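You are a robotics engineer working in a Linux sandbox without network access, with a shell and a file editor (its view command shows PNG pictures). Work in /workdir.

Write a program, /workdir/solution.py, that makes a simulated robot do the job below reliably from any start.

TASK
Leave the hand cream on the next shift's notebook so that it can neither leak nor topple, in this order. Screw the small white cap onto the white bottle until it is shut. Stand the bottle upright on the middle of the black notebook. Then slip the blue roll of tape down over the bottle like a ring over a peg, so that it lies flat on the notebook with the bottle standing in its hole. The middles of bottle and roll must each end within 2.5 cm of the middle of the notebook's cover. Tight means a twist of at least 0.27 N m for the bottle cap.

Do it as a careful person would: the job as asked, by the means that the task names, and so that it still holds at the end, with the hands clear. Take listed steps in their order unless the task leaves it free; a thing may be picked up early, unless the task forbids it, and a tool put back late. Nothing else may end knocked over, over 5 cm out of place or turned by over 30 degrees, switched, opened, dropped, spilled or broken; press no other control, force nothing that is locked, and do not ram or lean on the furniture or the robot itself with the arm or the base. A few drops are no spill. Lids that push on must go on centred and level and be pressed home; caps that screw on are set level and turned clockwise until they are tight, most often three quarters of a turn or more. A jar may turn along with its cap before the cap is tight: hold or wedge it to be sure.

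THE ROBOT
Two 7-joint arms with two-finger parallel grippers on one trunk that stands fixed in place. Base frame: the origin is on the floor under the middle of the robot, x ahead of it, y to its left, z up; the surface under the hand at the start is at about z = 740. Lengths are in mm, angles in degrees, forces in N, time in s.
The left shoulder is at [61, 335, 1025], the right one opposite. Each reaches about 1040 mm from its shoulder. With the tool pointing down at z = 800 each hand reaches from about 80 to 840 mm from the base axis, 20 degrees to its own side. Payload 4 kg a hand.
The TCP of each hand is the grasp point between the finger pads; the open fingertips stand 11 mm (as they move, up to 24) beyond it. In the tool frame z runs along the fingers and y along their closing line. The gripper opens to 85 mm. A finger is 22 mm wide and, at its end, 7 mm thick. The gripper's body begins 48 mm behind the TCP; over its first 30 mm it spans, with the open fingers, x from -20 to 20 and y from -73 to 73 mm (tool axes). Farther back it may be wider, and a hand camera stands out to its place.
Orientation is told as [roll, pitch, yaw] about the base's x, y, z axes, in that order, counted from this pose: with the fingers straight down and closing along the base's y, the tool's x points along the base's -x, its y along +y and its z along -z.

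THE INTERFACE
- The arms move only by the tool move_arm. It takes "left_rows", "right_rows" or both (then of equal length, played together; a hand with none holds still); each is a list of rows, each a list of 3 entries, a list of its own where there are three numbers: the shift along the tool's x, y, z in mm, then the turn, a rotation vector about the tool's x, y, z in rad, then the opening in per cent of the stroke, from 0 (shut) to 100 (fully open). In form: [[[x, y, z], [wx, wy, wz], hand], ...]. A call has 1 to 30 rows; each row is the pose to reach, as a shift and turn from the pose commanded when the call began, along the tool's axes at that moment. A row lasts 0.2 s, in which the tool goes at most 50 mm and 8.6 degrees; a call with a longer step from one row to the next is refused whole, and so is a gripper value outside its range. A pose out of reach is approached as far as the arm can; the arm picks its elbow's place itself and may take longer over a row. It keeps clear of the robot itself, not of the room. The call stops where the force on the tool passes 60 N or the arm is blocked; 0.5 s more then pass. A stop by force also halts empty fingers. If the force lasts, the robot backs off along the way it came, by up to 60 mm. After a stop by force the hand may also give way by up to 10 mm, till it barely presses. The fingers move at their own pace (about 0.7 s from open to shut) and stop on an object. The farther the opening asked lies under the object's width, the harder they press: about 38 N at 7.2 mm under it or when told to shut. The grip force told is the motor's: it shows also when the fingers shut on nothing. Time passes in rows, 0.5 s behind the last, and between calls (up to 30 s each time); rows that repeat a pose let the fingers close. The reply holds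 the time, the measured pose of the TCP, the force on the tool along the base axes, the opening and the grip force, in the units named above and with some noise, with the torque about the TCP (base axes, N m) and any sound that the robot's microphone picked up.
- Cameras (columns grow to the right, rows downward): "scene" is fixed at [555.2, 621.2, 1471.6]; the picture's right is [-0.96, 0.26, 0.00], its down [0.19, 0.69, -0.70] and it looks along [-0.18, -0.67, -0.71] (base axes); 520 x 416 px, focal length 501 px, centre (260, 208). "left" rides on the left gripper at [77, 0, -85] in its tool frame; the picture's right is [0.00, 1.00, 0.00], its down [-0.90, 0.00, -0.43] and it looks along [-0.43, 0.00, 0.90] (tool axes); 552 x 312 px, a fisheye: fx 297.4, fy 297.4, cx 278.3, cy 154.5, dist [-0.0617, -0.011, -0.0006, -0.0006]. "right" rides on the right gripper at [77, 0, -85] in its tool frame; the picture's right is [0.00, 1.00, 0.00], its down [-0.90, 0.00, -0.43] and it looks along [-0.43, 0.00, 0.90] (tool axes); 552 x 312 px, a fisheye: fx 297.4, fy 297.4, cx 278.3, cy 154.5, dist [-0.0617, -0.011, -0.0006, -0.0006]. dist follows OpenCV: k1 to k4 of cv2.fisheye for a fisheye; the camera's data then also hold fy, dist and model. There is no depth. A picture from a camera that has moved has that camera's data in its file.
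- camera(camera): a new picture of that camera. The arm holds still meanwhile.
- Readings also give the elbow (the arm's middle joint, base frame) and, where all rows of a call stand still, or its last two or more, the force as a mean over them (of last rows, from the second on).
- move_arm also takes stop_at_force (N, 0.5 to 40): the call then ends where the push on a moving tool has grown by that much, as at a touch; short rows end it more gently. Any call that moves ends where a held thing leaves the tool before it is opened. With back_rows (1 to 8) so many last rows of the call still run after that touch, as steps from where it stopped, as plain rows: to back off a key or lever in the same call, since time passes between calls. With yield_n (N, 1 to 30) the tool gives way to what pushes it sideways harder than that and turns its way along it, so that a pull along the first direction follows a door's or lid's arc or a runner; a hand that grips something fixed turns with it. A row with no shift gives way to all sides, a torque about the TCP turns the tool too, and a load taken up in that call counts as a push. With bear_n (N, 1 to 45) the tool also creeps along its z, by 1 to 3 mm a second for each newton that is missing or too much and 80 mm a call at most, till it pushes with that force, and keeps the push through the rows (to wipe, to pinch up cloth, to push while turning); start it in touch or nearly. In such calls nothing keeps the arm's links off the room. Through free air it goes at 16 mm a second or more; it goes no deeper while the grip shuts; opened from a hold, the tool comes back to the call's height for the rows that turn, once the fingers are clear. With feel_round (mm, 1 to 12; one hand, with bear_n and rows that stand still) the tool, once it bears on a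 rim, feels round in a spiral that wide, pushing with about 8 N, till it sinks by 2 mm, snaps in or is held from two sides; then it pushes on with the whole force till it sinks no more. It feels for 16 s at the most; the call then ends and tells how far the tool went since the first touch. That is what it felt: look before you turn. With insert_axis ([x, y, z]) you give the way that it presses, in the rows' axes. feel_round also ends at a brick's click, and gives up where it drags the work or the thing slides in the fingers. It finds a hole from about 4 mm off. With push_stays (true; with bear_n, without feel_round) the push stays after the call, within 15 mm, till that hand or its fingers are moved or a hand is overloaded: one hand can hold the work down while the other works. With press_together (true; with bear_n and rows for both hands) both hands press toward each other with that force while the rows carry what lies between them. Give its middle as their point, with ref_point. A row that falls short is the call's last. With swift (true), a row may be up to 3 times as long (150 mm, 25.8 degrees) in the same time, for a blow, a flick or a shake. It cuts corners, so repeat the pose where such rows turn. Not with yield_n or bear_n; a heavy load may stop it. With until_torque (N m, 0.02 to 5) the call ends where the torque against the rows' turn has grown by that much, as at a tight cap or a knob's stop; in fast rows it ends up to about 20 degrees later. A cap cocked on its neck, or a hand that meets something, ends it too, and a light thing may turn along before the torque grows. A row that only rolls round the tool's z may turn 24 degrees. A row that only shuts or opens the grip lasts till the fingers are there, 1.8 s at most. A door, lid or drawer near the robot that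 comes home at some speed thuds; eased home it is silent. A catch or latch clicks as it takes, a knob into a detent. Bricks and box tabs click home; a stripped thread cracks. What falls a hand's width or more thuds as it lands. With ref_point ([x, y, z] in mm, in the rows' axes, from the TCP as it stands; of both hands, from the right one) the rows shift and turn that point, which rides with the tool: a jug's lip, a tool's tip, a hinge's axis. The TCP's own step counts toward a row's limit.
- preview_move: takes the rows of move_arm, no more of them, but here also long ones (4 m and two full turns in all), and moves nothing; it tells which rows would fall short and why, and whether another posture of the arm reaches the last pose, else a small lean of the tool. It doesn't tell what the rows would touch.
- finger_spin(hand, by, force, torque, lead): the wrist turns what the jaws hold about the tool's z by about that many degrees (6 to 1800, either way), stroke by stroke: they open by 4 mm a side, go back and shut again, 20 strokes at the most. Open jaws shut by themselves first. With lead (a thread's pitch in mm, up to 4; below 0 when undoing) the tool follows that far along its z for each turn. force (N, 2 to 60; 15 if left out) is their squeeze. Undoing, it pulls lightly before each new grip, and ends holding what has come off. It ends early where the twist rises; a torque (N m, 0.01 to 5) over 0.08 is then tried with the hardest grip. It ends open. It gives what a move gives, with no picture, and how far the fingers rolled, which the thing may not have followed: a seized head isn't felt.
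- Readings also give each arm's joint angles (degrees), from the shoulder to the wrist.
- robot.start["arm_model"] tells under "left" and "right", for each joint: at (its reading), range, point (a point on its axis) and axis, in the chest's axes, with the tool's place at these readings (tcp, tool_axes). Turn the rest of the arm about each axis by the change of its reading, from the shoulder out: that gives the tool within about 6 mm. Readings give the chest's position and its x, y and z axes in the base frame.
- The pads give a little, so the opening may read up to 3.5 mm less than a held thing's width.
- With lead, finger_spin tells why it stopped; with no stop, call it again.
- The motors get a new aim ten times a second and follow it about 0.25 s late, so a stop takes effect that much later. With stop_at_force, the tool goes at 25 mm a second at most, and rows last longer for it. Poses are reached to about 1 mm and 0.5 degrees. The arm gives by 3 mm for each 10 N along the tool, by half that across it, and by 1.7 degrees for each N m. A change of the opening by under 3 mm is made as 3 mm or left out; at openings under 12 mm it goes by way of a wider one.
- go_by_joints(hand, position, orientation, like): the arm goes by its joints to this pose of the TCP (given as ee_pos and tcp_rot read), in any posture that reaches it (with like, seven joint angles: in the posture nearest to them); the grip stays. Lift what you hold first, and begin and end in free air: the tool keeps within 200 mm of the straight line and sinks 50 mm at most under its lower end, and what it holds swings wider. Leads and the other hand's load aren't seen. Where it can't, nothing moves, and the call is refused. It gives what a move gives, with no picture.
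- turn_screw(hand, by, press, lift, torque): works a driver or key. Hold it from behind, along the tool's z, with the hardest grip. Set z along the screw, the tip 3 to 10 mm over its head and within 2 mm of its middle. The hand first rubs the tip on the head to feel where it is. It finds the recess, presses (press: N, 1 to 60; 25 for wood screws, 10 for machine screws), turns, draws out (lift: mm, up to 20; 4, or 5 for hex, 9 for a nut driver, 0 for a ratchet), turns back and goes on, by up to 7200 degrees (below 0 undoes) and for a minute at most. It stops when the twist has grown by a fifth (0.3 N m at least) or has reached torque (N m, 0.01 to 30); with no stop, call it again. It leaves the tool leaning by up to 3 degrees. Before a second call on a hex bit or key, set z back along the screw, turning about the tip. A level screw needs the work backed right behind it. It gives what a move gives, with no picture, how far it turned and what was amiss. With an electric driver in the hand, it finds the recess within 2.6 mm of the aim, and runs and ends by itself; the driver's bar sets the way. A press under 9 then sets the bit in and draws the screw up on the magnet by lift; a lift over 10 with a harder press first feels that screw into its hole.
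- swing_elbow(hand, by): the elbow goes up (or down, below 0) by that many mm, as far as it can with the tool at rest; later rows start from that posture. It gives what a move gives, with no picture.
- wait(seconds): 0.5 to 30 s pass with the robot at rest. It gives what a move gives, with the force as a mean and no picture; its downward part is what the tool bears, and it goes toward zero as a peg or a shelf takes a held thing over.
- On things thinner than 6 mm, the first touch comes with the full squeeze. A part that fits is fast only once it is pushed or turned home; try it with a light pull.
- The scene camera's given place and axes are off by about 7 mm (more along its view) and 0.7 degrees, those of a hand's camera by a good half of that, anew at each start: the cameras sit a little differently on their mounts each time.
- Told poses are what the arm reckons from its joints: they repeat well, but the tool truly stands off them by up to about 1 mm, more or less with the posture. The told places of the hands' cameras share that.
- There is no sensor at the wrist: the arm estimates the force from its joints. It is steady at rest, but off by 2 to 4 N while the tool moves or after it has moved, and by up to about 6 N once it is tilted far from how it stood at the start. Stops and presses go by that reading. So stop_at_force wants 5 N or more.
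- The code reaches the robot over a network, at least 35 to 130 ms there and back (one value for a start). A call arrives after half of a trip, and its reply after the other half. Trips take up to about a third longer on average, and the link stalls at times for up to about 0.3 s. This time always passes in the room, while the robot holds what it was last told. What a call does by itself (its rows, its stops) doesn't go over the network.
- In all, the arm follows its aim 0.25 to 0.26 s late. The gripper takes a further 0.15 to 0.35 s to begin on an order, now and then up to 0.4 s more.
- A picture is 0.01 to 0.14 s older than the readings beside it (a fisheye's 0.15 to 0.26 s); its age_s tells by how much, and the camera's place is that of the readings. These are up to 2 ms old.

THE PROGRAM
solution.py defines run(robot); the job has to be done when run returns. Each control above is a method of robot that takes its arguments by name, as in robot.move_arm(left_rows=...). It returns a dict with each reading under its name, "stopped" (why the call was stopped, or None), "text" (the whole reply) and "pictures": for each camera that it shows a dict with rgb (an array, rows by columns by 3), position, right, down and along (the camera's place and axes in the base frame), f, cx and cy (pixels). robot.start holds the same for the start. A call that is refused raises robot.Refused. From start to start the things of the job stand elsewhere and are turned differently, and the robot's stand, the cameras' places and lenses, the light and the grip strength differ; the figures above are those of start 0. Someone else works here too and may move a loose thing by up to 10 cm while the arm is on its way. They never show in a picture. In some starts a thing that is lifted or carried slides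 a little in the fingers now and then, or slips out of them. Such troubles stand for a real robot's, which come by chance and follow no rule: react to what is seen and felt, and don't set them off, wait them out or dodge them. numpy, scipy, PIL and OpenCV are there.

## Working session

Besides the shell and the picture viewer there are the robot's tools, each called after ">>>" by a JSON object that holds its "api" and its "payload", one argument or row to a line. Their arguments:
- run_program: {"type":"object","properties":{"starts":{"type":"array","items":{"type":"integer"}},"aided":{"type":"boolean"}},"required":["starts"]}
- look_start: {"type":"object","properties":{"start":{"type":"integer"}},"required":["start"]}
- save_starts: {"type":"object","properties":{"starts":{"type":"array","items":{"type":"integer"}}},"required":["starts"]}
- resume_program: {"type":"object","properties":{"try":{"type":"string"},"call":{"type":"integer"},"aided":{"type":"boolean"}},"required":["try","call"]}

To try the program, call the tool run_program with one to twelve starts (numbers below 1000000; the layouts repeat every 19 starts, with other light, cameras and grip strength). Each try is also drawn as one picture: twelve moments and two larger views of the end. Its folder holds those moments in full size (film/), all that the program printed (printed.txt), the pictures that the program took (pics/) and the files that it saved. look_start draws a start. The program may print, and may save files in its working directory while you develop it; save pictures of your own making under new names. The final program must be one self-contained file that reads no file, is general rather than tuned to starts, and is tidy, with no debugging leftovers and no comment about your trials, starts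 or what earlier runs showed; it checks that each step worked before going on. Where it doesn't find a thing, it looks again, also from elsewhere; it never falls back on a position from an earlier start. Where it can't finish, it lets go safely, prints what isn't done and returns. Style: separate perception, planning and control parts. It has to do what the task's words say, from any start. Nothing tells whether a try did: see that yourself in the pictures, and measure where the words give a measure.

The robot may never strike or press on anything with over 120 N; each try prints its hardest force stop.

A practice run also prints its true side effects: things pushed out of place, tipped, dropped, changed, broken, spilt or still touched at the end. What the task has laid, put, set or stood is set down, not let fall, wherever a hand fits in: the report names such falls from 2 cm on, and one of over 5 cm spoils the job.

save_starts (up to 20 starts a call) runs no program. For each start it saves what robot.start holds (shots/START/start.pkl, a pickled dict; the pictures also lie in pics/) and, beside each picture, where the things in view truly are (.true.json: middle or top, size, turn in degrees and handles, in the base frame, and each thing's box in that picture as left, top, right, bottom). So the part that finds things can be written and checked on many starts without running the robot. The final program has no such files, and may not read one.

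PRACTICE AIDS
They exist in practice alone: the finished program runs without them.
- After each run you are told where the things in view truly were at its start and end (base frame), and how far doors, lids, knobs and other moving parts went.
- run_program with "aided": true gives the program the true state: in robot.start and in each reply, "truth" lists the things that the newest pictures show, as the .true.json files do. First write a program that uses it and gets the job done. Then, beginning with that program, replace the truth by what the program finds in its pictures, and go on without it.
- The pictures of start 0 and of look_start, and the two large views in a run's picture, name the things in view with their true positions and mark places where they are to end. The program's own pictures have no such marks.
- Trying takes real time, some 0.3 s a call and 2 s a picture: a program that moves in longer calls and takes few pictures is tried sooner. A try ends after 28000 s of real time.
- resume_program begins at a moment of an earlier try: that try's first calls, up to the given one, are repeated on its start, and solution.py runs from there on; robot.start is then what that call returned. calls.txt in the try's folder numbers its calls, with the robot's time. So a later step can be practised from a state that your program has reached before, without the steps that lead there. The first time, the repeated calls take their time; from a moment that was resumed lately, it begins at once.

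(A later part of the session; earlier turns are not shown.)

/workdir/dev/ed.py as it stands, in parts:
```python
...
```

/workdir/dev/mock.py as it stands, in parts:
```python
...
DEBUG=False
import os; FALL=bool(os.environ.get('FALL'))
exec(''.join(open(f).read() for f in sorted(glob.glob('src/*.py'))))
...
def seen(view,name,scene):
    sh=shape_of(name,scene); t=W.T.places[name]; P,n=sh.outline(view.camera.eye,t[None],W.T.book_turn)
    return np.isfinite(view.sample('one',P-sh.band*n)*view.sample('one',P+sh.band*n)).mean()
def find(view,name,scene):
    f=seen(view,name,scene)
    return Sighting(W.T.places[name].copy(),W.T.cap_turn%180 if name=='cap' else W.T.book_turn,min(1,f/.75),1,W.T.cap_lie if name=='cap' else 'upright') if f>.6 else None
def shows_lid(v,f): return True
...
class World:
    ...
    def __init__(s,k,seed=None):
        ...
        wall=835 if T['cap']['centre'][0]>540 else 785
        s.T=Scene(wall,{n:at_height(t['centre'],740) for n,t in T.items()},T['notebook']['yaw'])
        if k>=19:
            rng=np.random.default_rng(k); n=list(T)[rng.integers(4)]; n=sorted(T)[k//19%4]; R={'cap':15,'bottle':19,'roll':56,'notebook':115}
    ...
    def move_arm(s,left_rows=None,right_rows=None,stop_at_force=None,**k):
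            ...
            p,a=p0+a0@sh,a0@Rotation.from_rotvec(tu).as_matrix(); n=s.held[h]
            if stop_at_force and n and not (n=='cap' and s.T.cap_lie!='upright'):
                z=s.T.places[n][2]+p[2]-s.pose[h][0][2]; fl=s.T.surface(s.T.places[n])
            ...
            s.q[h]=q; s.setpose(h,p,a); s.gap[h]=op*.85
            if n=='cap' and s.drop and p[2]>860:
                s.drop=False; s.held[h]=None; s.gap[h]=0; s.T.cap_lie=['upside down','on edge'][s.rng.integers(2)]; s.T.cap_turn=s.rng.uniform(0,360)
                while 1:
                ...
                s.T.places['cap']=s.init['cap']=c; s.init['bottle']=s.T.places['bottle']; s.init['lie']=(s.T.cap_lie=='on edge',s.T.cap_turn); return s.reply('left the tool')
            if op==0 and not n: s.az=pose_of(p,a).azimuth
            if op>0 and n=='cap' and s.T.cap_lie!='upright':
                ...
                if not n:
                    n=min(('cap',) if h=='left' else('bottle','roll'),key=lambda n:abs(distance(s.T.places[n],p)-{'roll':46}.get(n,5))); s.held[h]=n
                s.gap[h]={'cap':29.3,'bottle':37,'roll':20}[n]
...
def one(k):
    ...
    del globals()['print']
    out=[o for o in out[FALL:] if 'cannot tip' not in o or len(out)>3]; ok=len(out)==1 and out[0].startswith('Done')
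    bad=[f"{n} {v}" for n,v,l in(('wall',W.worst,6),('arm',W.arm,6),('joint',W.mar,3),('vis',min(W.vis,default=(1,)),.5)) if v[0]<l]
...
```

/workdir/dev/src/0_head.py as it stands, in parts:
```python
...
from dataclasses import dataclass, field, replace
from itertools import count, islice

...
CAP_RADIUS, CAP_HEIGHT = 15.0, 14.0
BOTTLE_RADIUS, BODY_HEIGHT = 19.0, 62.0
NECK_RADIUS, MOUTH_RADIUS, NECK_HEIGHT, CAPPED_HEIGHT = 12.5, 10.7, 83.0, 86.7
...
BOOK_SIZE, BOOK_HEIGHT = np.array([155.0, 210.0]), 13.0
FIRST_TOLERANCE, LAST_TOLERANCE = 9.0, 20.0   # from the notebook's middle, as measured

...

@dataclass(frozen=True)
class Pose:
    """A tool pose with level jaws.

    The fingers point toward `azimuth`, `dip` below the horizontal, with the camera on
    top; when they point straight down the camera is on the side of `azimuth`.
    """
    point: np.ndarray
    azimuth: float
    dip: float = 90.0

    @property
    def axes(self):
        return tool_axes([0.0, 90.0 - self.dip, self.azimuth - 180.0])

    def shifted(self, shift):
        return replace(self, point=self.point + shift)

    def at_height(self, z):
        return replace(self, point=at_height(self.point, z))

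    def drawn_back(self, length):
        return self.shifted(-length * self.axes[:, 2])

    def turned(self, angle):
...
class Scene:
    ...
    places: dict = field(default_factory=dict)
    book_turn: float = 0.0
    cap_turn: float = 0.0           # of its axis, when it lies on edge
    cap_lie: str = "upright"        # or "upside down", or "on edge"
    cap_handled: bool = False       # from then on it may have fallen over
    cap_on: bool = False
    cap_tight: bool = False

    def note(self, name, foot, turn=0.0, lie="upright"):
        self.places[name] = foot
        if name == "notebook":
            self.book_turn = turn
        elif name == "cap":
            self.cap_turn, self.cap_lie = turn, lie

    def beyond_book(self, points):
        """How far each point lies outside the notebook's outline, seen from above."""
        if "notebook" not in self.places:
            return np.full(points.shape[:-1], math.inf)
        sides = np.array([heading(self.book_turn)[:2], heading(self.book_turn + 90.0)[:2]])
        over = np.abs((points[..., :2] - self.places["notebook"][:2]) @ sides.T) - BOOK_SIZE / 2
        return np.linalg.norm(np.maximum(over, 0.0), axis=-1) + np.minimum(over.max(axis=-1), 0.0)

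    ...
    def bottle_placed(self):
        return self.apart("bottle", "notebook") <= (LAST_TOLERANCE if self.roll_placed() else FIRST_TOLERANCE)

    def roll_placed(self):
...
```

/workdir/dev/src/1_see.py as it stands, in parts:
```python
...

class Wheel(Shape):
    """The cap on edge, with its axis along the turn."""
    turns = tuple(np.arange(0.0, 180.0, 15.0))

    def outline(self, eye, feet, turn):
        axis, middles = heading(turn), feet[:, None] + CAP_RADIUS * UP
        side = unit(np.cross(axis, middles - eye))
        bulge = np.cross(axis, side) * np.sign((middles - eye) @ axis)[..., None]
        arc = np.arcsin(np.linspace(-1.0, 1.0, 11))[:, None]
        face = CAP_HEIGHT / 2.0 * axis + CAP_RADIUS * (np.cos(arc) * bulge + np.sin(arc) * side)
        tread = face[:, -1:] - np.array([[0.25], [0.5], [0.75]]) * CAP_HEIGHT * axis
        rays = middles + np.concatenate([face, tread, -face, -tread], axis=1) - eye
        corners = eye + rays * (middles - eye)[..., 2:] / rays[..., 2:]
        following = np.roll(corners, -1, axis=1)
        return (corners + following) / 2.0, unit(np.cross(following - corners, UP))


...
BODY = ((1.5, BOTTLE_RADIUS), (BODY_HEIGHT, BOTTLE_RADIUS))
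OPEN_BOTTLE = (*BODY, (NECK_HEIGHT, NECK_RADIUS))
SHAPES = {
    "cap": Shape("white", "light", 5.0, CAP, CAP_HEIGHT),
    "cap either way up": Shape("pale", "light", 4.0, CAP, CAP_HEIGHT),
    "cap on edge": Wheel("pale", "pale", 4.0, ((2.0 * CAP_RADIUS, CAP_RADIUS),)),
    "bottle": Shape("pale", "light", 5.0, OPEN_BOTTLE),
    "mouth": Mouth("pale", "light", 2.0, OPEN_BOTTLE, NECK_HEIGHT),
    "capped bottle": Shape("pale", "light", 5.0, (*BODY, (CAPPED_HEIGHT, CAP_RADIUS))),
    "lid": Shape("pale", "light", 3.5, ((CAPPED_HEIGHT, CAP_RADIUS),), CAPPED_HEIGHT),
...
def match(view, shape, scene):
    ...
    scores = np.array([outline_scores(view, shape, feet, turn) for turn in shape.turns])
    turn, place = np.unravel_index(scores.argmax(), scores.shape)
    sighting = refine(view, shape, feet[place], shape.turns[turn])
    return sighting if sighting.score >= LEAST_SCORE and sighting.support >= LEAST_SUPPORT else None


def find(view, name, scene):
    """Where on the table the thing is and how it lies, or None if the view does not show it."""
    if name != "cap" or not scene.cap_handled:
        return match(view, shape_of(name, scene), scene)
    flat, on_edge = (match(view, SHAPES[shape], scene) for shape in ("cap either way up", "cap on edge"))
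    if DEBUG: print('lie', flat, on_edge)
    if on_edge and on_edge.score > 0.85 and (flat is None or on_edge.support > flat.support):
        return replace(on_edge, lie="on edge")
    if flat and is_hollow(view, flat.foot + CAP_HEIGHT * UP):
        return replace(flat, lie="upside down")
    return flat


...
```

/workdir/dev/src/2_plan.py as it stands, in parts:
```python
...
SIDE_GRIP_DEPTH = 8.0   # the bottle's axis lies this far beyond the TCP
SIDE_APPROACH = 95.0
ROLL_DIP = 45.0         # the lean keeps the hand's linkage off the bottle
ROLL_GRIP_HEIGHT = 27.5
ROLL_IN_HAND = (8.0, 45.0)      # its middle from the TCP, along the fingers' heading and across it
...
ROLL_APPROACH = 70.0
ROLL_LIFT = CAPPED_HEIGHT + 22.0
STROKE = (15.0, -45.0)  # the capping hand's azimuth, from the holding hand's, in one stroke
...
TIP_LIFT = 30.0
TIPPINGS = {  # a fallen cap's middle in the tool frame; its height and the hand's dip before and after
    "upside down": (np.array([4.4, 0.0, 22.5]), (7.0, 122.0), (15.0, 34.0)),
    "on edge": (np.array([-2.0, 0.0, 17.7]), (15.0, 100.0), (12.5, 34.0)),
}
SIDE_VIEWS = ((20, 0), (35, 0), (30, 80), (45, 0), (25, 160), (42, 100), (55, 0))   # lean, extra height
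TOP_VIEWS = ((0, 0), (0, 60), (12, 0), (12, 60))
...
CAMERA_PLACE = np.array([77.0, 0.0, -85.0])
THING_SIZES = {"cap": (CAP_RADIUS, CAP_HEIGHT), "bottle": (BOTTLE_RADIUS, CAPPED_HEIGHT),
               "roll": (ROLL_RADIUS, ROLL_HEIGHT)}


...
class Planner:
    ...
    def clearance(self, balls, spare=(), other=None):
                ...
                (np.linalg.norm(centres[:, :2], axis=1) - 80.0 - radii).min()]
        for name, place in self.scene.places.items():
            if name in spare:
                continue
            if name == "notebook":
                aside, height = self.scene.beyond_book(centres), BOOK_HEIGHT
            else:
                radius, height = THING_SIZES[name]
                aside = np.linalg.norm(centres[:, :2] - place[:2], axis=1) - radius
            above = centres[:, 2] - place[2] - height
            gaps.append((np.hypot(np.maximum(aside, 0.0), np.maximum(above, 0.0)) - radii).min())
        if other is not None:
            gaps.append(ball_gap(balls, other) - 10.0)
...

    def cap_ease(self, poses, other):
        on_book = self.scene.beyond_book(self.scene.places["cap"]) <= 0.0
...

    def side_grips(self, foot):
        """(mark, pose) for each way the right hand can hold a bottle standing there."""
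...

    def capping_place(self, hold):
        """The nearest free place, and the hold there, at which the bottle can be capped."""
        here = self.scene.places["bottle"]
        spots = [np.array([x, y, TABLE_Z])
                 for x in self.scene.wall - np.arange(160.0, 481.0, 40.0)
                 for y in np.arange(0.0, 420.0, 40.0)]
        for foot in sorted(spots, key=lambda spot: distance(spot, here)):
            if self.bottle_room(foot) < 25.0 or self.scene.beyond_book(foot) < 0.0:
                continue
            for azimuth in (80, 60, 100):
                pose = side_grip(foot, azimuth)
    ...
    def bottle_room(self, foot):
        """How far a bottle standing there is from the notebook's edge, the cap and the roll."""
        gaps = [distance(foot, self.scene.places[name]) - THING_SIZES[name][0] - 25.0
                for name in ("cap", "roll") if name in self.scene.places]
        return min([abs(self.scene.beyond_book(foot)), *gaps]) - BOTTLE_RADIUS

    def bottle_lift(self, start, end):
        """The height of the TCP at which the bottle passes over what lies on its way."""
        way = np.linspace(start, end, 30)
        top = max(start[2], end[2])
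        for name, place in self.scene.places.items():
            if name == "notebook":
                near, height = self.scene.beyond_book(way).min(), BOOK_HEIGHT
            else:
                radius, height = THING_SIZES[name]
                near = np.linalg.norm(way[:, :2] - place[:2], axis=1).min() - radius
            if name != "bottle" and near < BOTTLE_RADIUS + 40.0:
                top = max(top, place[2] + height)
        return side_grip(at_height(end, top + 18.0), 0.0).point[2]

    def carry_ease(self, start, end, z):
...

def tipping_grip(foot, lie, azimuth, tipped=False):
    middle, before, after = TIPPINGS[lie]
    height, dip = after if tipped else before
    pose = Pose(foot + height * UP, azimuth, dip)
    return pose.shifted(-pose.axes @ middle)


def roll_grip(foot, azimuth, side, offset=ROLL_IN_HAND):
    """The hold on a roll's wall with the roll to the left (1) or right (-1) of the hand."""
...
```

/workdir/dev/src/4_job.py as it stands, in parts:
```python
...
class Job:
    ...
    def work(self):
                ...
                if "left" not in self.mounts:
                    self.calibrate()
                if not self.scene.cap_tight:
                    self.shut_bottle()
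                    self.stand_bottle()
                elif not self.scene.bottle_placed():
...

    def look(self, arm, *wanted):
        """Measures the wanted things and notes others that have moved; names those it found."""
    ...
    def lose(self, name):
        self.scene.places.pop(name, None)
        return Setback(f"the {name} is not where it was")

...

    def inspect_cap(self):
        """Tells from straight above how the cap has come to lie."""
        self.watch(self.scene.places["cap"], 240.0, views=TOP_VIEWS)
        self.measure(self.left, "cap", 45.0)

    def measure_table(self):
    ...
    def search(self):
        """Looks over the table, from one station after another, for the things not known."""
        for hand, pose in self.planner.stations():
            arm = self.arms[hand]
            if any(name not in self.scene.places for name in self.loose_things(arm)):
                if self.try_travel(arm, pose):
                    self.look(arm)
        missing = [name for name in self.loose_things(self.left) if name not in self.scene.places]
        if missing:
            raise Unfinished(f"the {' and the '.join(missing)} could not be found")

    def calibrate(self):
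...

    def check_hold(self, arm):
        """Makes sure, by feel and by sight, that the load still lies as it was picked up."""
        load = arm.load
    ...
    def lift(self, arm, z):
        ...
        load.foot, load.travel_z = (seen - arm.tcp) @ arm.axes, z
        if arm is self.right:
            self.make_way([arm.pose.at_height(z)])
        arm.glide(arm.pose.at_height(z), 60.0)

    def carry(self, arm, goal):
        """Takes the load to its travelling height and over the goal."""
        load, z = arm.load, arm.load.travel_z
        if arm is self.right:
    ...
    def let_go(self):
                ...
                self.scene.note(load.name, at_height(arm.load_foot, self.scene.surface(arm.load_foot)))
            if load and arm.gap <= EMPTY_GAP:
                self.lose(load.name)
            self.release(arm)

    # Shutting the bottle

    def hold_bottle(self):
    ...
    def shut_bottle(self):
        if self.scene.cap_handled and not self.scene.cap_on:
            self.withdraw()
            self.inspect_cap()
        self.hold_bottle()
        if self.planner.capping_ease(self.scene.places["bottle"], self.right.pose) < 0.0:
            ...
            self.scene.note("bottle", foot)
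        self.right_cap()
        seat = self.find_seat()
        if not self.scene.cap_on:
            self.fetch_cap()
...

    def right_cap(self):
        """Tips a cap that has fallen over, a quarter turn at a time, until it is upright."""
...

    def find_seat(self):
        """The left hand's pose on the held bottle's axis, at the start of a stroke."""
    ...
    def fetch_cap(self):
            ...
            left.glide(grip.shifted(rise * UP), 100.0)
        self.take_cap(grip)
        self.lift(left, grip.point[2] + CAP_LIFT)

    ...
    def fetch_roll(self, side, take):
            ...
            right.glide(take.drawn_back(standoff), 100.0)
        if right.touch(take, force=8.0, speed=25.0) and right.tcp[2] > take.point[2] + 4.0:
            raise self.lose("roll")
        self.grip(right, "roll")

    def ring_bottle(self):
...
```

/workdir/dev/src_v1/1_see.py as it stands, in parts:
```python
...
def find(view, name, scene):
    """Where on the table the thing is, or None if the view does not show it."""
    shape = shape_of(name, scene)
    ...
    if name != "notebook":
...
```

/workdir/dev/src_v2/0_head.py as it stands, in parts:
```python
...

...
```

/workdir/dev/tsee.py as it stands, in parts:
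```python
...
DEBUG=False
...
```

```bash
cd /workdir/dev && export OMP_NUM_THREADS=1 OPENBLAS_NUM_THREADS=1 && rm -rf src_v2 && cp -r src src_v2 && cat > /tmp/e.py <<'E'
import sys; sys.path.insert(0,'.')
from ed import sub
sub('src/0_head.py',[
('from itertools import count, islice','from itertools import islice'),
('''    book_turn: float = 0.0
    cap_turn: float = 0.0           # of its axis, when it lies on edge
    cap_lie: str = "upright"        # or "upside down", or "on edge"
    cap_handled: bool = False       # from then on it may have fallen over
    cap_on: bool = False
    cap_tight: bool = False

    def note(self, name, foot, turn=0.0, lie="upright"):
        self.places[name] = foot
        if name == "notebook":
            self.book_turn = turn
        elif name == "cap":
            self.cap_turn, self.cap_lie = turn, lie
''','''    turns: dict = field(default_factory=dict)
    lies: dict = field(default_factory=dict)
    maybe_fallen: set = field(default_factory=set)
    cap_on: bool = False
    cap_tight: bool = False

    def note(self, name, foot, turn=0.0, lie=UPRIGHT):
        self.places[name], self.turns[name], self.lies[name] = foot, turn, lie

    def forget(self, name):
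        self.places.pop(name, None)
        self.maybe_fallen.add(name)

    def size(self, name):
        """The radius and the height of an upright cylinder that holds a round thing."""
        radius, height = ROUND_SIZES[name]
        if self.lies[name] == ON_SIDE:
            return math.hypot(radius, height / 2.0), 2.0 * radius
        return radius, height

    def beyond(self, name, points):
        """How far each point lies outside the thing's outline, seen from above; and its top."""
        place = self.places[name]
        if name == "notebook":
            return self.beyond_book(points), place[2] + BOOK_HEIGHT
        radius, height = self.size(name)
        return np.linalg.norm(points[..., :2] - place[:2], axis=-1) - radius, place[2] + height
'''),
('''        """How far each point lies outside the notebook's outline, seen from above."""
        if "notebook" not in self.places:
            return np.full(points.shape[:-1], math.inf)
        sides = np.array([heading(self.book_turn)[:2], heading(self.book_turn + 90.0)[:2]])
''','''        if "notebook" not in self.places:
            return np.full(points.shape[:-1], math.inf)
        sides = np.array([heading(self.turns["notebook"] + turn)[:2] for turn in (0.0, 90.0)])
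'''),
('''        return self.apart("bottle", "notebook") <= (LAST_TOLERANCE if self.roll_placed() else FIRST_TOLERANCE)
''','''        tolerance = LAST_TOLERANCE if self.roll_placed() else FIRST_TOLERANCE
        return self.apart("bottle", "notebook") <= tolerance and self.lies["bottle"] == UPRIGHT
'''),
('''FIRST_TOLERANCE, LAST''','''ROUND_SIZES = {"cap": (CAP_RADIUS, CAP_HEIGHT), "bottle": (BOTTLE_RADIUS, CAPPED_HEIGHT),
               "roll": (ROLL_RADIUS, ROLL_HEIGHT)}
UPRIGHT, UPSIDE_DOWN, ON_SIDE = "upright", "upside down", "on its side"
FIRST_TOLERANCE, LAST'''),
])
sub('src/1_see.py',[
('''class Wheel(Shape):
    """The cap on edge, with its axis along the turn."""
    turns = tuple(np.arange(0.0, 180.0, 15.0))

    def outline(self, eye, feet, turn):
        axis, middles = heading(turn), feet[:, None] + CAP_RADIUS * UP
        side = unit(np.cross(axis, middles - eye))
        bulge = np.cross(axis, side) * np.sign((middles - eye) @ axis)[..., None]
        arc = np.arcsin(np.linspace(-1.0, 1.0, 11))[:, None]
        face = CAP_HEIGHT / 2.0 * axis + CAP_RADIUS * (np.cos(arc) * bulge + np.sin(arc) * side)
        tread = face[:, -1:] - np.array([[0.25], [0.5], [0.75]]) * CAP_HEIGHT * axis
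        rays = middles + np.concatenate([face, tread, -face, -tread], axis=1) - eye
        corners = eye + rays * (middles - eye)[..., 2:] / rays[..., 2:]
''','''class Roller(Shape):
    """A round thing on its side, with its top toward the turn."""
    turns = tuple(np.arange(0.0, 360.0, 12.0))

    def core(self, feet):
        return feet[:, None] + self.corners[0][1] * UP

    def contour(self):
        """The outline along the axis, across it and toward the bulge of the top's rim."""
        heights, radii = np.array(self.corners).T
        flank = np.linspace(heights[0], heights[-1], 3 + round(heights[-1] / 6.0))[1:-1]
        flank = np.c_[flank, np.interp(flank, heights, radii), np.zeros(len(flank))]
        across = np.linspace(-1.0, 1.0, 11)
        rim = np.c_[np.zeros(11), across, np.sqrt(1.0 - across ** 2)]
        top, base = radii[-1] * rim + [heights[-1], 0, 0], -radii[0] * rim + [heights[0], 0, 0]
        return np.r_[top, flank[::-1], base, flank * [1, -1, 1]] - [heights[-1] / 2.0, 0, 0]

    def outline(self, eye, feet, turn):
        axis, middles = heading(turn), self.core(feet)
        side = unit(np.cross(axis, middles - eye))
        bulge = np.cross(axis, side) * np.sign((middles - eye) @ axis)[..., None]
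        along, across, bulging = self.contour().T[..., None]
        rays = middles + along * axis + across * side + bulging * bulge - eye
        corners = eye + rays * (middles - eye)[..., 2:] / rays[..., 2:]
'''),
('''OPEN_BOTTLE = (*BODY, (NECK_HEIGHT, NECK_RADIUS))
''','''OPEN_BOTTLE = (*BODY, (SHOULDER_HEIGHT, NECK_RADIUS), (NECK_HEIGHT, NECK_RADIUS))
CAPPED_BOTTLE = (*BODY, (SHOULDER_HEIGHT, CAP_RADIUS), (CAPPED_HEIGHT, CAP_RADIUS))
'''),
('''    "cap on edge": Wheel("pale", "pale", 4.0, ((2.0 * CAP_RADIUS, CAP_RADIUS),)),
''',''),
('''Shape("pale", "light", 5.0, (*BODY, (CAPPED_HEIGHT, CAP_RADIUS))),''','''Shape("pale", "light", 5.0, CAPPED_BOTTLE),'''),
('''    lie: str = "upright"''','''    lie: str = UPRIGHT'''),
('''    turn, place = np.unravel_index(scores.argmax(), scores.shape)
    sighting = refine(view, shape, feet[place], shape.turns[turn])
''','''    likely = np.argsort(-scores.max(axis=1))[:4]
    sighting = max((refine(view, shape, feet[scores[each].argmax()], shape.turns[each]) for each in likely),
                   key=lambda sighting: sighting.score + sighting.support)
'''),
('''    if name != "cap" or not scene.cap_handled:
        return match(view, shape_of(name, scene), scene)
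    flat, on_edge = (match(view, SHAPES[shape], scene) for shape in ("cap either way up", "cap on edge"))
    if DEBUG: print('lie', flat, on_edge)
    if on_edge and on_edge.score > 0.85 and (flat is None or on_edge.support > flat.support):
        return replace(on_edge, lie="on edge")
    if flat and is_hollow(view, flat.foot + CAP_HEIGHT * UP):
        return replace(flat, lie="upside down")
    return flat
''','''    shape = shape_of(name, scene)
    if name not in scene.maybe_fallen or name not in ("cap", "bottle"):
        return match(view, shape, scene)
    standing = match(view, SHAPES["cap either way up"] if name == "cap" else shape, scene)
    lying = match(view, Roller("pale", "pale", 4.0, shape.corners), scene)
    if DEBUG: print('lie', standing, lying)
    if lying and lying.score > 0.85 and (standing is None or lying.support > standing.support):
        return replace(lying, lie=ON_SIDE)
    if name == "cap" and standing and is_hollow(view, standing.foot + CAP_HEIGHT * UP):
        return replace(standing, lie=UPSIDE_DOWN)
    return standing
''')])
sub('src/0_head.py',[('BOTTLE_RADIUS, BODY_HEIGHT = 19.0, 62.0','BOTTLE_RADIUS, BODY_HEIGHT, SHOULDER_HEIGHT = 19.0, 62.0, 70.0')])
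E
python /tmp/e.py; cat > /tmp/t.py <<'E'
import sys; sys.path.insert(0,'.')
from tsee import *
from sheet import sheet
S=load('012_start56'); it=[]; import tsee; tsee.DEBUG=True
for i in range(17,len(S)):
    s=S[i]; v=mkview(s,s['mount']); sc=Scene(770); sc.maybe_fallen={'bottle'}
    t=time.time(); f=find(v,'bottle',sc); print(i,s['truth']['bottle']['centre'],round(time.time()-t,2))
    im=cv2.resize(s['pic']['rgb'],None,fx=4,fy=4,interpolation=cv2.INTER_CUBIC)
    c=v.camera.pixels(np.array(s['truth']['bottle']['centre']))*4
    if f:
        P,n=Roller('pale','pale',4.,OPEN_BOTTLE).outline(v.camera.eye,f.foot[None],f.turn)
        for p in v.camera.pixels(P[0]): cv2.circle(im,tuple((p*4+1.5).astype(int)),1,(255,0,0),-1)
    x,y=np.clip(c-[150,150],0,[552*4-300,312*4-300]).astype(int); it.append((im[y:y+300,x:x+300],str(i)))
sheet(it,cols=4,size=(300,300)); print(S[-1]['truth']['bottle'])
E
sed -i 's/^THING_SIZES/THING_SIZES/' src/2_plan.py; python /tmp/t.py
```

```text
lie None None
17 [214.0, 35.0, 759.0] 1.88
lie None None
18 [214.0, 35.0, 759.0] 2.11
lie None None
19 [214.0, 35.0, 759.0] 8.31
lie None None
20 [214.0, 35.0, 759.0] 1.99
lie None None
21 [214.0, 35.0, 759.0] 0.93
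lie None None
22 [214.0, 35.0, 759.0] 7.51
lie None Sighting(foot=array([215.2,  37.6, 740. ]), turn=np.float64(283.60324988414294), score=0.9491211084219126, support=0.5246233633574562, lie='upright')
23 [214.0, 35.0, 759.0] 6.58
{'name': 'hand cream bottle', 'centre': [214.0, 35.0, 759.0], 'size': [38.0, 38.0, 83.0], 'yaw': -165.0, 'tilt': 90, 'foot_top_z': [732.0, 786.0]}
```

View /tmp/h.png

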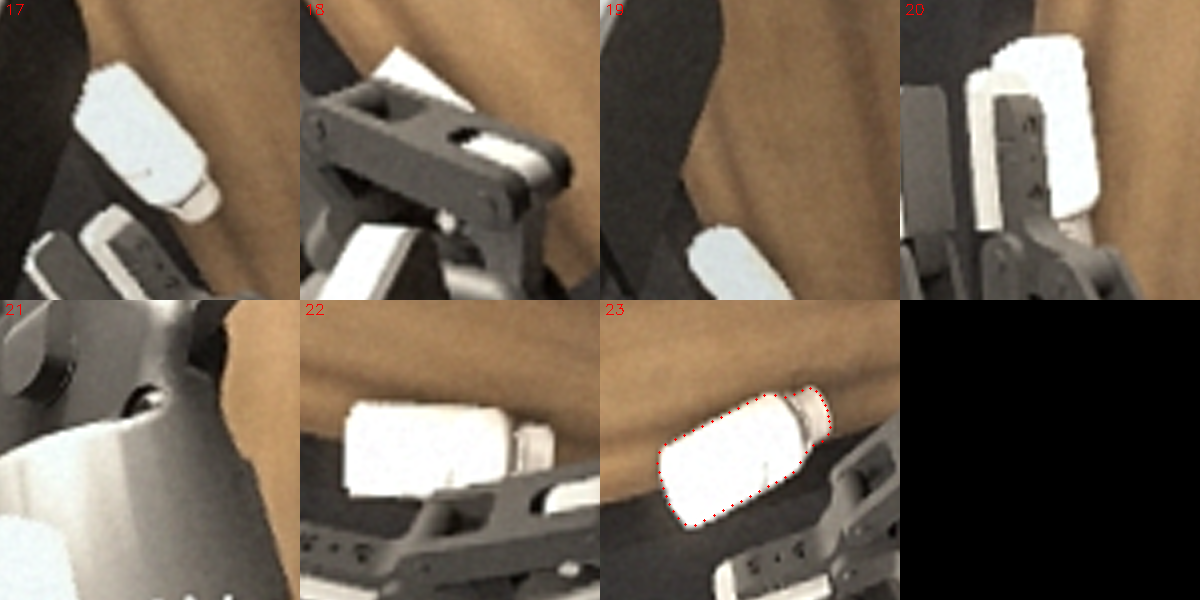

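```bash
cd /workdir/dev && export OMP_NUM_THREADS=1 OPENBLAS_NUM_THREADS=1 && python - <<'E'
import pickle
st=pickle.load(open('../shots/0/start.pkl','rb')); print(st['arm_model']['left']['range'])
E
cat > /tmp/e.py <<'E'
import sys; sys.path.insert(0,'.')
from ed import sub
s=open('src/2_plan.py').read()
a=s.index('    def cap_ease(self'); b=s.index('    def side_grips(self')
s=s[:a]+'''    def left_ease(self, name, poses, other):
        """A mark for poses in which the left hand handles a thing on the table or the notebook."""
        on_book = self.scene.beyond_book(self.scene.places[name]) <= 0.0
        gap = 2.0 * ROUND_SIZES[name][0] + 18.0
        return self.ease("left", poses, gap, (name, "notebook") if on_book else (name,), other)

    def cap_grip(self, other):
        """How the left hand takes the upright cap, or None if it cannot."""
        options = []
        for azimuth in range(-100, 181, 20):
            pose = Pose(self.scene.places["cap"] + CAP_GRIP_HEIGHT * UP, azimuth)
            mark = self.left_ease("cap", [pose.shifted(rise * UP) for rise in (0, 50, 110)], other)
            options.append((mark, mark - abs(azimuth - 70) / 400.0, pose))
        return best(options)

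    def tipping(self, name, other, top_side=None):
        """Poses in which the left hand takes a fallen thing and sets it down a quarter turn on.

        The turn brings the side that faced along the hand's azimuth to the top.  The
        place where the thing then stands is given too; or None if it cannot be done.
        """
        foot, turn, lie = self.scene.places[name], self.scene.turns[name], self.scene.lies[name]
        if lie == UPSIDE_DOWN:
            firsts = [-100, -70, -130, 70, 40, 100, -40, 0]
        else:
            firsts = [first for first in (turn, turn + 180.0)
                      if top_side is None or heading(first) @ heading(top_side) > 0.0]
        takes = [TIPPINGS[name, lie].take(foot, first) for first in firsts]
        takes = [take for take in takes if self.left_ease(name, [take.drawn_back(90.0), take], other) >= 0.0]
        for spot, take, last in product(self.tipping_spots(name), takes, (-100, -70, -130, 70, 100, 40, -160)):
            put = TIPPINGS[name, lie].put(spot, last)
            if self.left_ease(name, [put, put.drawn_back(110.0)], other) < 0.0 or (
                    lie == UPSIDE_DOWN and self.left_ease(name, [TIPPINGS[name, ON_SIDE].take(spot, last)], other) < 0.2):
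                continue
            turn = (last - take.azimuth) % 360.0
            for turn in sorted((turn, turn - 360.0), key=abs):
                swing = [TIPPINGS[name, lie].take(foot + share * (spot - foot) + TIP_LIFT * UP,
                                                  take.azimuth + share * turn) for share in np.linspace(0.0, 1.0, 4)]
                run = [take.drawn_back(90.0), take, *swing, put.shifted(TIP_LIFT * UP), put]
                way = [a.toward(b, share) for a, b in zip(run, run[1:]) for share in (0.3, 0.6, 1.0)]
                if self.left_ease(name, way, other) >= 0.0:
                    return run, spot
        return None

    def tipping_spots(self, name):
        """Where a fallen thing may be stood: where it lies, or else at a free place nearby."""
        foot = self.scene.places[name]
        spots = self.free_spots(name) if name == "bottle" else []
        return [foot, *islice(spots, 12)]

    def cap_within_reach(self, other):
        return self.cap_grip(other) and (self.scene.lies["cap"] == UPRIGHT or self.tipping("cap", other))

'''+s[b:]
open('src/2_plan.py','w').write(s)
sub('src/2_plan.py',[
('ROLL_LIFT = CAPPED_HEIGHT + 22.0','ROLL_LIFT = CAPPED_HEIGHT + 40.0'),
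('''TIPPINGS = {  # a fallen cap's middle in the tool frame; its height and the hand's dip before and after
    "upside down": (np.array([4.4, 0.0, 22.5]), (7.0, 122.0), (15.0, 34.0)),
    "on edge": (np.array([-2.0, 0.0, 17.7]), (15.0, 100.0), (12.5, 34.0)),
}
''',''),
('''THING_SIZES = {"cap": (CAP_RADIUS, CAP_HEIGHT), "bottle": (BOTTLE_RADIUS, CAPPED_HEIGHT),
               "roll": (ROLL_RADIUS, ROLL_HEIGHT)}
''','''

@dataclass(frozen=True)
class Tipping:
    """How a fallen thing is turned over the fingers' closing line."""
    middle: tuple   # of the thing, in the tool frame
    before: tuple   # the height of that middle, and the hand's dip
    after: tuple

    def pose(self, foot, azimuth, height, dip):
        pose = Pose(foot + height * UP, azimuth, dip)
        return pose.shifted(-pose.axes @ self.middle)

    def take(self, foot, azimuth):
        return self.pose(foot, azimuth, *self.before)

    def put(self, foot, azimuth):
        return self.pose(foot, azimuth, *self.after)


TIPPINGS = {("cap", UPSIDE_DOWN): Tipping((4.4, 0.0, 22.5), (7.0, 122.0), (15.0, 34.0)),
            ("cap", ON_SIDE): Tipping((-2.0, 0.0, 17.7), (15.0, 100.0), (12.5, 34.0)),
            ("bottle", ON_SIDE): Tipping((0.0, 0.0, 9.7), (19.0, 112.0), (42.0, 22.0))}
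'''),
('''        for name, place in self.scene.places.items():
            if name in spare:
                continue
            if name == "notebook":
                aside, height = self.scene.beyond_book(centres), BOOK_HEIGHT
            else:
                radius, height = THING_SIZES[name]
                aside = np.linalg.norm(centres[:, :2] - place[:2], axis=1) - radius
            above = centres[:, 2] - place[2] - height
            gaps.append((np.hypot(np.maximum(aside, 0.0), np.maximum(above, 0.0)) - radii).min())
''','''        for name in self.scene.places.keys() - spare:
            aside, top = self.scene.beyond(name, centres)
            gaps.append((np.hypot(np.maximum(aside, 0.0), np.maximum(centres[:, 2] - top, 0.0)) - radii).min())
'''),
('''    def capping_place(self, hold):
        """The nearest free place, and the hold there, at which the bottle can be capped."""
        here = self.scene.places["bottle"]
        spots = [np.array([x, y, TABLE_Z])
                 for x in self.scene.wall - np.arange(160.0, 481.0, 40.0)
                 for y in np.arange(0.0, 420.0, 40.0)]
        for foot in sorted(spots, key=lambda spot: distance(spot, here)):
            if self.bottle_room(foot) < 25.0 or self.scene.beyond_book(foot) < 0.0:
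                continue
''','''    def free_spots(self, name):
        """Free places for the bottle on the table: the nearest first, and those it gets to low."""
        here = self.scene.places["bottle"]
        spots = [np.array([x, y, TABLE_Z])
                 for x in self.scene.wall - np.arange(160.0, 481.0, 40.0)
                 for y in np.arange(0.0, 420.0, 40.0)]
        spots = [spot for spot in spots if self.bottle_room(spot) >= 25.0 and self.scene.beyond_book(spot) > 0.0]
        return sorted(spots, key=lambda spot: distance(spot, here) + 8.0 * self.bottle_lift(here, spot))

    def capping_place(self, hold):
        """A free place, and the hold there, at which the bottle can be capped."""
        here = self.scene.places["bottle"]
        for foot in self.free_spots("bottle"):
'''),
('''        gaps = [distance(foot, self.scene.places[name]) - THING_SIZES[name][0] - 25.0
                for name in ("cap", "roll") if name in self.scene.places]
''','''        gaps = [self.scene.beyond(name, foot)[0] - 25.0 for name in ("cap", "roll") if name in self.scene.places]
'''),
('''        way = np.linspace(start, end, 30)
        top = max(start[2], end[2])
        for name, place in self.scene.places.items():
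            if name == "notebook":
                near, height = self.scene.beyond_book(way).min(), BOOK_HEIGHT
            else:
                radius, height = THING_SIZES[name]
                near = np.linalg.norm(way[:, :2] - place[:2], axis=1).min() - radius
            if name != "bottle" and near < BOTTLE_RADIUS + 40.0:
                top = max(top, place[2] + height)
        return side_grip(at_height(end, top + 18.0), 0.0).point[2]
''','''        tops = [start[2], end[2]]
        for name in self.scene.places.keys() - {"bottle"}:
            aside, top = self.scene.beyond(name, np.linspace(start, end, 30))
            if aside.min() < BOTTLE_RADIUS + 18.0:
                tops.append(top)
        return side_grip(at_height(end, max(tops) + BOTTLE_LIFT), 0.0).point[2]
'''),
('''SIDE_APPROACH = 95.0
''','''SIDE_APPROACH = 95.0
BOTTLE_LIFT = 15.0      # low, so that a bottle that slips has not far to fall
'''),
('''def tipping_grip(foot, lie, azimuth, tipped=False):
    middle, before, after = TIPPINGS[lie]
    height, dip = after if tipped else before
    pose = Pose(foot + height * UP, azimuth, dip)
    return pose.shifted(-pose.axes @ middle)


''',''),
])
s=open('src/2_plan.py').read().replace('def free_spots(self, name)','def free_spots(self)').replace('self.free_spots("bottle")','self.free_spots()')
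s=s.replace('''        spots = self.free_spots(name) if name == "bottle" else []
        return [foot, *islice(spots, 12)]''','''        return [foot, *self.free_spots()[:12]] if name == "bottle" else [foot]''')
open('src/2_plan.py','w').write(s)
sub('src/0_head.py',[('from itertools import islice','from itertools import islice, product')])

s=open('src/4_job.py').read()
a=s.index('    def right_cap(self'); b=s.index('    def find_seat(self')
s=s[:a]+s[b:]
s=s.replace('''    # Shutting the bottle
''','''    def reach_for(self, arm, name, grip):
        """Feels its way down to a thing, and grips it."""
        if arm.touch(grip, force=8.0, speed=25.0) and arm.tcp[2] > grip.point[2] + 3.5:
            raise self.lose(name)
        self.grip(arm, name)

    def set_upright(self, name):
        """Tips a thing that has fallen over, a quarter turn at a time, until it is upright."""
        left, scene, top_side, tips = self.left, self.scene, None, 0
        while scene.lies[name] != UPRIGHT:
            if name == "bottle":
                top_side = scene.turns[name]
            plan, tips = self.planner.tipping(name, self.right.balls(), top_side), tips + 1
            if plan is None or tips > MOST_TIPS:
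                raise Setback(f"the left hand cannot stand the {name} up where it lies")
            (hover, take, *swing, put), spot = plan
            top_side = put.azimuth if scene.lies[name] == UPSIDE_DOWN else None
            self.travel(left, hover)
            left.set_opening(2.0 * ROUND_SIZES[name][0] + 22.0)
            left.glide(take.drawn_back(ROUND_SIZES[name][0] + 12.0), 100.0)
            self.reach_for(left, name, take)
            left.load = None
            scene.forget(name)
            for pose in (*swing, put.shifted(12.0 * UP)):
                left.glide(pose, 60.0)
            left.touch(put.shifted(-10.0 * UP))
            self.release(left)
            scene.note(name, spot)
            self.inspect_lie(name)

    # Shutting the bottle
''')
open('src/4_job.py','w').write(s)
sub('src/4_job.py',[
('''                    self.calibrate()
''','''                    self.calibrate()
                self.check_lies()
                self.set_upright("bottle")
'''),
('''        self.scene.places.pop(name, None)
        return Setback''','''        self.scene.forget(name)
        return Setback'''),
('''    def inspect_cap(self):
        """Tells from straight above how the cap has come to lie."""
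        self.watch(self.scene.places["cap"], 240.0, views=TOP_VIEWS)
        self.measure(self.left, "cap", 45.0)
''','''    def inspect_lie(self, name):
        """Tells from straight above how the cap or the bottle has come to lie."""
        self.watch(self.scene.places[name], 226.0 + ROUND_SIZES[name][1], views=TOP_VIEWS)
        self.measure(self.left, name, 45.0)
        if self.scene.lies[name] == UPRIGHT:
            self.scene.maybe_fallen.discard(name)

    def check_lies(self):
        for name in ("bottle", "cap"):
            if name in self.scene.maybe_fallen and name in self.loose_things(self.left):
                self.withdraw()
                self.inspect_lie(name)
'''),
('''        for hand, pose in self.planner.stations():
            arm = self.arms[hand]
            if any(name not in self.scene.places for name in self.loose_things(arm)):
                if self.try_travel(arm, pose):
                    self.look(arm)
        missing = [name for name in self.loose_things(self.left) if name not in self.scene.places]
        if missing:
            raise Unfinished(f"the {' and the '.join(missing)} could not be found")
''','''        if self.missing(self.left):
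            self.withdraw()
        for hand, pose in self.planner.stations():
            arm = self.arms[hand]
            if self.missing(arm) and self.try_travel(arm, pose):
                self.look(arm)
        if self.missing(self.left):
            raise Unfinished(f"the {' and the '.join(self.missing(self.left))} could not be found")
'''),
('''    def look(self, arm, *wanted):''','''    def missing(self, arm):
        return [name for name in self.loose_things(arm) if name not in self.scene.places]

    def look(self, arm, *wanted):'''),
('''    def check_hold(self, arm):
        """Makes sure, by feel and by sight, that the load still lies as it was picked up."""''','''    def check_hold(self, arm):
        """Makes sure, by feel and by sight, that the load still lies as it was picked up."""'''),
('''        if arm is self.right:
            self.make_way([arm.pose.at_height(z)])
        arm.glide(arm.pose.at_height(z), 60.0)

''','''        if arm is self.right:
            self.make_way([arm.pose.at_height(z)])
        arm.glide(arm.pose.at_height(z), 60.0)
        if load.name != "cap":
            self.check_hold(arm)

'''),
('''            if load and arm.gap <= EMPTY_GAP:
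                self.lose(load.name)
''','''                self.scene.maybe_fallen.add(load.name)
            if load and arm.gap <= EMPTY_GAP:
                self.scene.forget(load.name)
'''),
('''        if self.scene.cap_handled and not self.scene.cap_on:
            self.withdraw()
            self.inspect_cap()
''',''),
('''        self.right_cap()
        seat = self.find_seat()
''','''        self.set_upright("cap")
        seat = self.find_seat()
'''),
('''        self.take_cap(grip)
''','''        self.reach_for(left, "cap", grip)
'''),
('''        if right.touch(take, force=8.0, speed=25.0) and right.tcp[2] > take.point[2] + 4.0:
            raise self.lose("roll")
        self.grip(right, "roll")
''','''        self.reach_for(right, "roll", take)
'''),
])
E
python /tmp/e.py; grep -n "cap_lie\|cap_turn\|book_turn\|THING_SIZES\|cap_handled" src/*.py
```

```text
[[-175.0, 175.0], [-126.0, 126.0], [-175.0, 175.0], [2.0, 145.0], [-175.0, 175.0], [-117.0, 117.0], [-175.0, 175.0]]
```

```bash
cd /workdir/dev && export OMP_NUM_THREADS=1 OPENBLAS_NUM_THREADS=1 && cat > /tmp/e.py <<'E'
import sys; sys.path.insert(0,'.')
from ed import sub
sub('src/4_job.py',[('''            if name == "bottle":
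                top_side = scene.turns[name]
''','')])
sub('src/2_plan.py',[('''        else:
            firsts = [first for first in (turn, turn + 180.0)''','''        elif name == "bottle":
            firsts = [turn]
        else:
            firsts = [first for first in (turn, turn + 180.0)''')])
s=open('mock.py').read()
s=s.replace("FALL=bool(os.environ.get('FALL'))","FALL=int(os.environ.get('FALL',0))")
s=s.replace("""    sh=shape_of(name,scene); t=W.T.places[name]; P,n=sh.outline(view.camera.eye,t[None],W.T.book_turn)""","""    sh=shape_of(name,scene); t=W.T.places[name]
    if W.T.lies[name]==ON_SIDE: sh=Roller('','',4.,sh.corners)
    P,n=sh.outline(view.camera.eye,t[None],W.T.turns[name])""")
s=s.replace("W.T.cap_turn%180 if name=='cap' else W.T.book_turn,min(1,f/.75),1,W.T.cap_lie if name=='cap' else 'upright')","W.T.turns[name]%(180 if name=='cap' else 360),min(1,f/.75),1,W.T.lies[name])")
s=s.replace("T['notebook']['yaw'])\n","{n:t['yaw'] for n,t in T.items()},{n:UPRIGHT for n in T})\n")
s=s.replace("not (n=='cap' and s.T.cap_lie!='upright')","s.T.lies[n]==UPRIGHT")
s=s.replace("s.T.cap_lie","s.T.lies['cap']").replace("s.T.cap_turn","s.T.turns['cap']").replace("'on edge'","ON_SIDE")
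s=s.replace("if n=='cap' and s.drop and","if n=='cap' and s.drop==1 and")
s=s.replace("""            if op==0 and not n: s.az""","""            if n=='bottle' and s.drop==2 and h=='right' and s.T.places[n][2]>750 and s.rng.random()<.02:
                s.drop=0; s.held[h]=None; s.gap[h]=0; s.T.lies[n]=ON_SIDE
                while 1:
                    c=at_height(p+s.rng.normal(0,45,3),740); s.T.turns[n]=s.rng.uniform(0,360); pts=c+np.linspace(-25,25,5)[:,None]*heading(s.T.turns[n])
                    if all(s.T.beyond(m,pts)[0].min()>20 for m in('notebook','roll',*(() if s.T.cap_on else('cap',)))) and s.T.wall-590<c[0]<s.T.wall-45: break
                    if s.T.beyond_book(pts).max()<-10: c[2]=753; break
                s.T.places[n]=s.init[n]=c; s.init['turn']=(s.T.turns[n],s.T.cap_on); return s.reply('left the tool')
            if op>0 and n=='bottle' and s.T.lies[n]==ON_SIDE: s.T.lies[n]=UPRIGHT; c=s.T.places[n]+a@[0,0,0]; c=p+a@[0,0,9.7]; s.T.places[n]=at_height(c,s.T.surface(c))
            if op==0 and not n: s.az""")
s=s.replace("n=min(('cap',) if h=='left'","n=min((('bottle',) if s.T.lies['bottle']==ON_SIDE else ('cap',)) if h=='left'")
s=s.replace("out=[o for o in out[FALL:] if 'cannot tip' not in o or len(out)>3]","out=[o for o in out if 'left the tool' not in o and ('cannot stand the cap' not in o or len(out)>3)]")
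open('mock.py','w').write(s)
E
python /tmp/e.py; ./build.sh; timeout 280 python mock.py 0 38; FALL=2 timeout 290 python mock.py 0 38
```

```text
1688 ../solution.py
bad 0 of 38
3 n92  left hand cannot stand bottle up where it lies. b582,56 n576,-96 r452,-526 c510,220 t321,1
5 n96  left hand cannot stand bottle up where it lies. b478,45 n456,-220 r282,-300 c510,270 t157,1
6 n154 arm (5, 'let_go>release')  b474,-94 n693,-170 r632,-363 c560,220 t17,1
7 n93  left hand cannot stand bottle up where it lies. b772,215 n541,-43 r701,-358 c560,320 t109,1
8 n92  left hand cannot stand bottle up where it lies. b552,-81 n677,98 r245,-209 c510,270 t344,1
12 n97 arm (-7, 'let_go>release') left hand cannot stand bottle up where it lies. b496,221 n566,2 r674,-350 c510,270 t150,1
15 n92  left hand cannot stand bottle up where it lies. b395,302 n461,-15 r525,-410 c560,320 t192,1
16 n113  bottle has slid in fingers. | left hand cannot stand bottle up where it lies. b593,-72 n550,-72 r428,-436 c510,320 t356,1
17 n90 arm (4, 'let_go>release') left hand cannot stand bottle up where it lies. b573,0 n650,-17 r682,-333 c560,320 t359,1
18 n46  left hand cannot stand bottle up where it lies. b335,180 n428,49 r573,-358 c510,220 t198,0
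19 n123  bottle has slid in fingers. | left hand cannot stand bottle up where it lies. b588,-95 n646,-131 r345,-479 c496,366 t42,1
20 n98  left hand cannot stand bottle up where it lies. b330,182 n684,-209 r363,-224 c617,274 t222,1
23 n93  left hand cannot stand bottle up where it lies. b672,27 n682,80 r522,-245 c569,332 t357,1
34 n90  left hand cannot stand bottle up where it lies. b311,474 n461,-15 r525,-410 c564,415 t174,1
bad 14 of 38
```

```bash
cd /workdir/dev && export OMP_NUM_THREADS=1 OPENBLAS_NUM_THREADS=1 && cat > /tmp/t.py <<'E'
import sys; sys.path.insert(0,'.')
from tsee import *
T=TIPPINGS['bottle',ON_SIDE]
for hand in('left','right'):
  ch=CH[hand]; print(hand)
  for dip in(112,100):
    for x,y in((250,50),(450,-150),(450,50),(450,300),(600,-100),(600,200),(700,0)):
        f=np.array([x,y,740.]); out=[]
        for az in range(0,360,30):
            p=T.pose(f,az,19,dip); q=ch.solve(p); q2=ch.solve(p.drawn_back(90))
            m=min(ch.margin(q),ch.margin(q2)); out.append('  --' if q is None or q2 is None else '%4d'%m)
        print(dip,x,y,''.join(out), '| put' if dip==112 else '', ''.join('%4d'%max(-99,ch.margin(ch.solve(T.put(f,a*(1 if hand=='left' else -1))))) for a in(-40,-70,-100,-130,-160)) if dip==112 else '')
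E
python /tmp/t.py
```

```text
left
112 250 50   33  19   3   1  -4   0   9  20  30  38  41  39 | put  -16 -17   5  29  20
112 450 -150   -4  29  36  18   2  21  38  33  23  --  --  -- | put   20  24  27  16 -99
112 450 50   34  41  29  10  -4   7  22  35  43  37  28  27 | put   -3  13  28  21   1
112 450 300   40  44  36  20   2   1   1  11  21  33  43  41 | put    3  29  25  12  -2
112 600 -100   --  --  24  32   9  23  35  28  --  --  --  -- | put   29  28  19 -99 -99
112 600 200   11  24  35  33  14   3  14  29  41  35  22  11 | put   18  28  18 -99 -99
112 700 0   --  --  --  25  30   9  33  27  --  --  --  -- | put   28  24   8 -99 -99
100 250 50   21  14   5   0   3   9  13  18  23  27  28  27  
100 450 -150   29  33  36  26  -1  35  38  35  31  28  22  23  
100 450 50   44  37  28  20  -1  16  22  30  38  44  43  43  
100 450 300   36  32  26  18   9   3   8  14  22  28  34  36  
100 600 -100   --  -2  24  29   7  17  30  27  12  --  --  --  
100 600 200   35  37  39  36  28  -2  26  32  41  39  37  35  
100 700 0   --  --  --  21  22   1  27  23  -3  --  --  --  
right
112 250 50   40  41  36  37  44  39  27  16   2  -3   6  24 | put   -2 -10   8  29  24
112 450 -150   38  34  38  45  36  24  14  -1  -5  12  30  43 | put   -6  16  28  21   2
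112 450 50   27  15  14  24  36  42  29  13   2  12  32  36 | put    7  16  28  19  -7
112 450 300   --  --  --  --  --  --  23  30   9  28  22  -- | put   27  28  23   4 -99
112 600 -100   --  --   7  27  36  37  20   7  12  31  33  22 | put   18  28  20 -99 -99
112 600 200   --  --  --  --  --  --  25  30   3  24  --  -- | put   28  26  16 -99 -99
112 700 0   --  --  --  --  --  27  33   9  30  25  --  -- | put   28  24   8 -99 -99
100 250 50   30  37  40  40  37  32  24  17  10  -4  14  22  
100 450 -150   39  41  40  36  30  23  15   6  10  16  25  33  
100 450 50   38  37  37  38  40  40  32  25   0  26  34  40  
100 450 300   --  --  --  --  --  --  11  23   1  23   8  --  
100 600 -100   32  31  32  35  38  39  31   2  22  37  37  34  
100 600 200   --  --  --  --  --  --  10  18   5   9  --  --  
100 700 0   --  --  --  --  -3  23  27   1  22  21  --  --  
```

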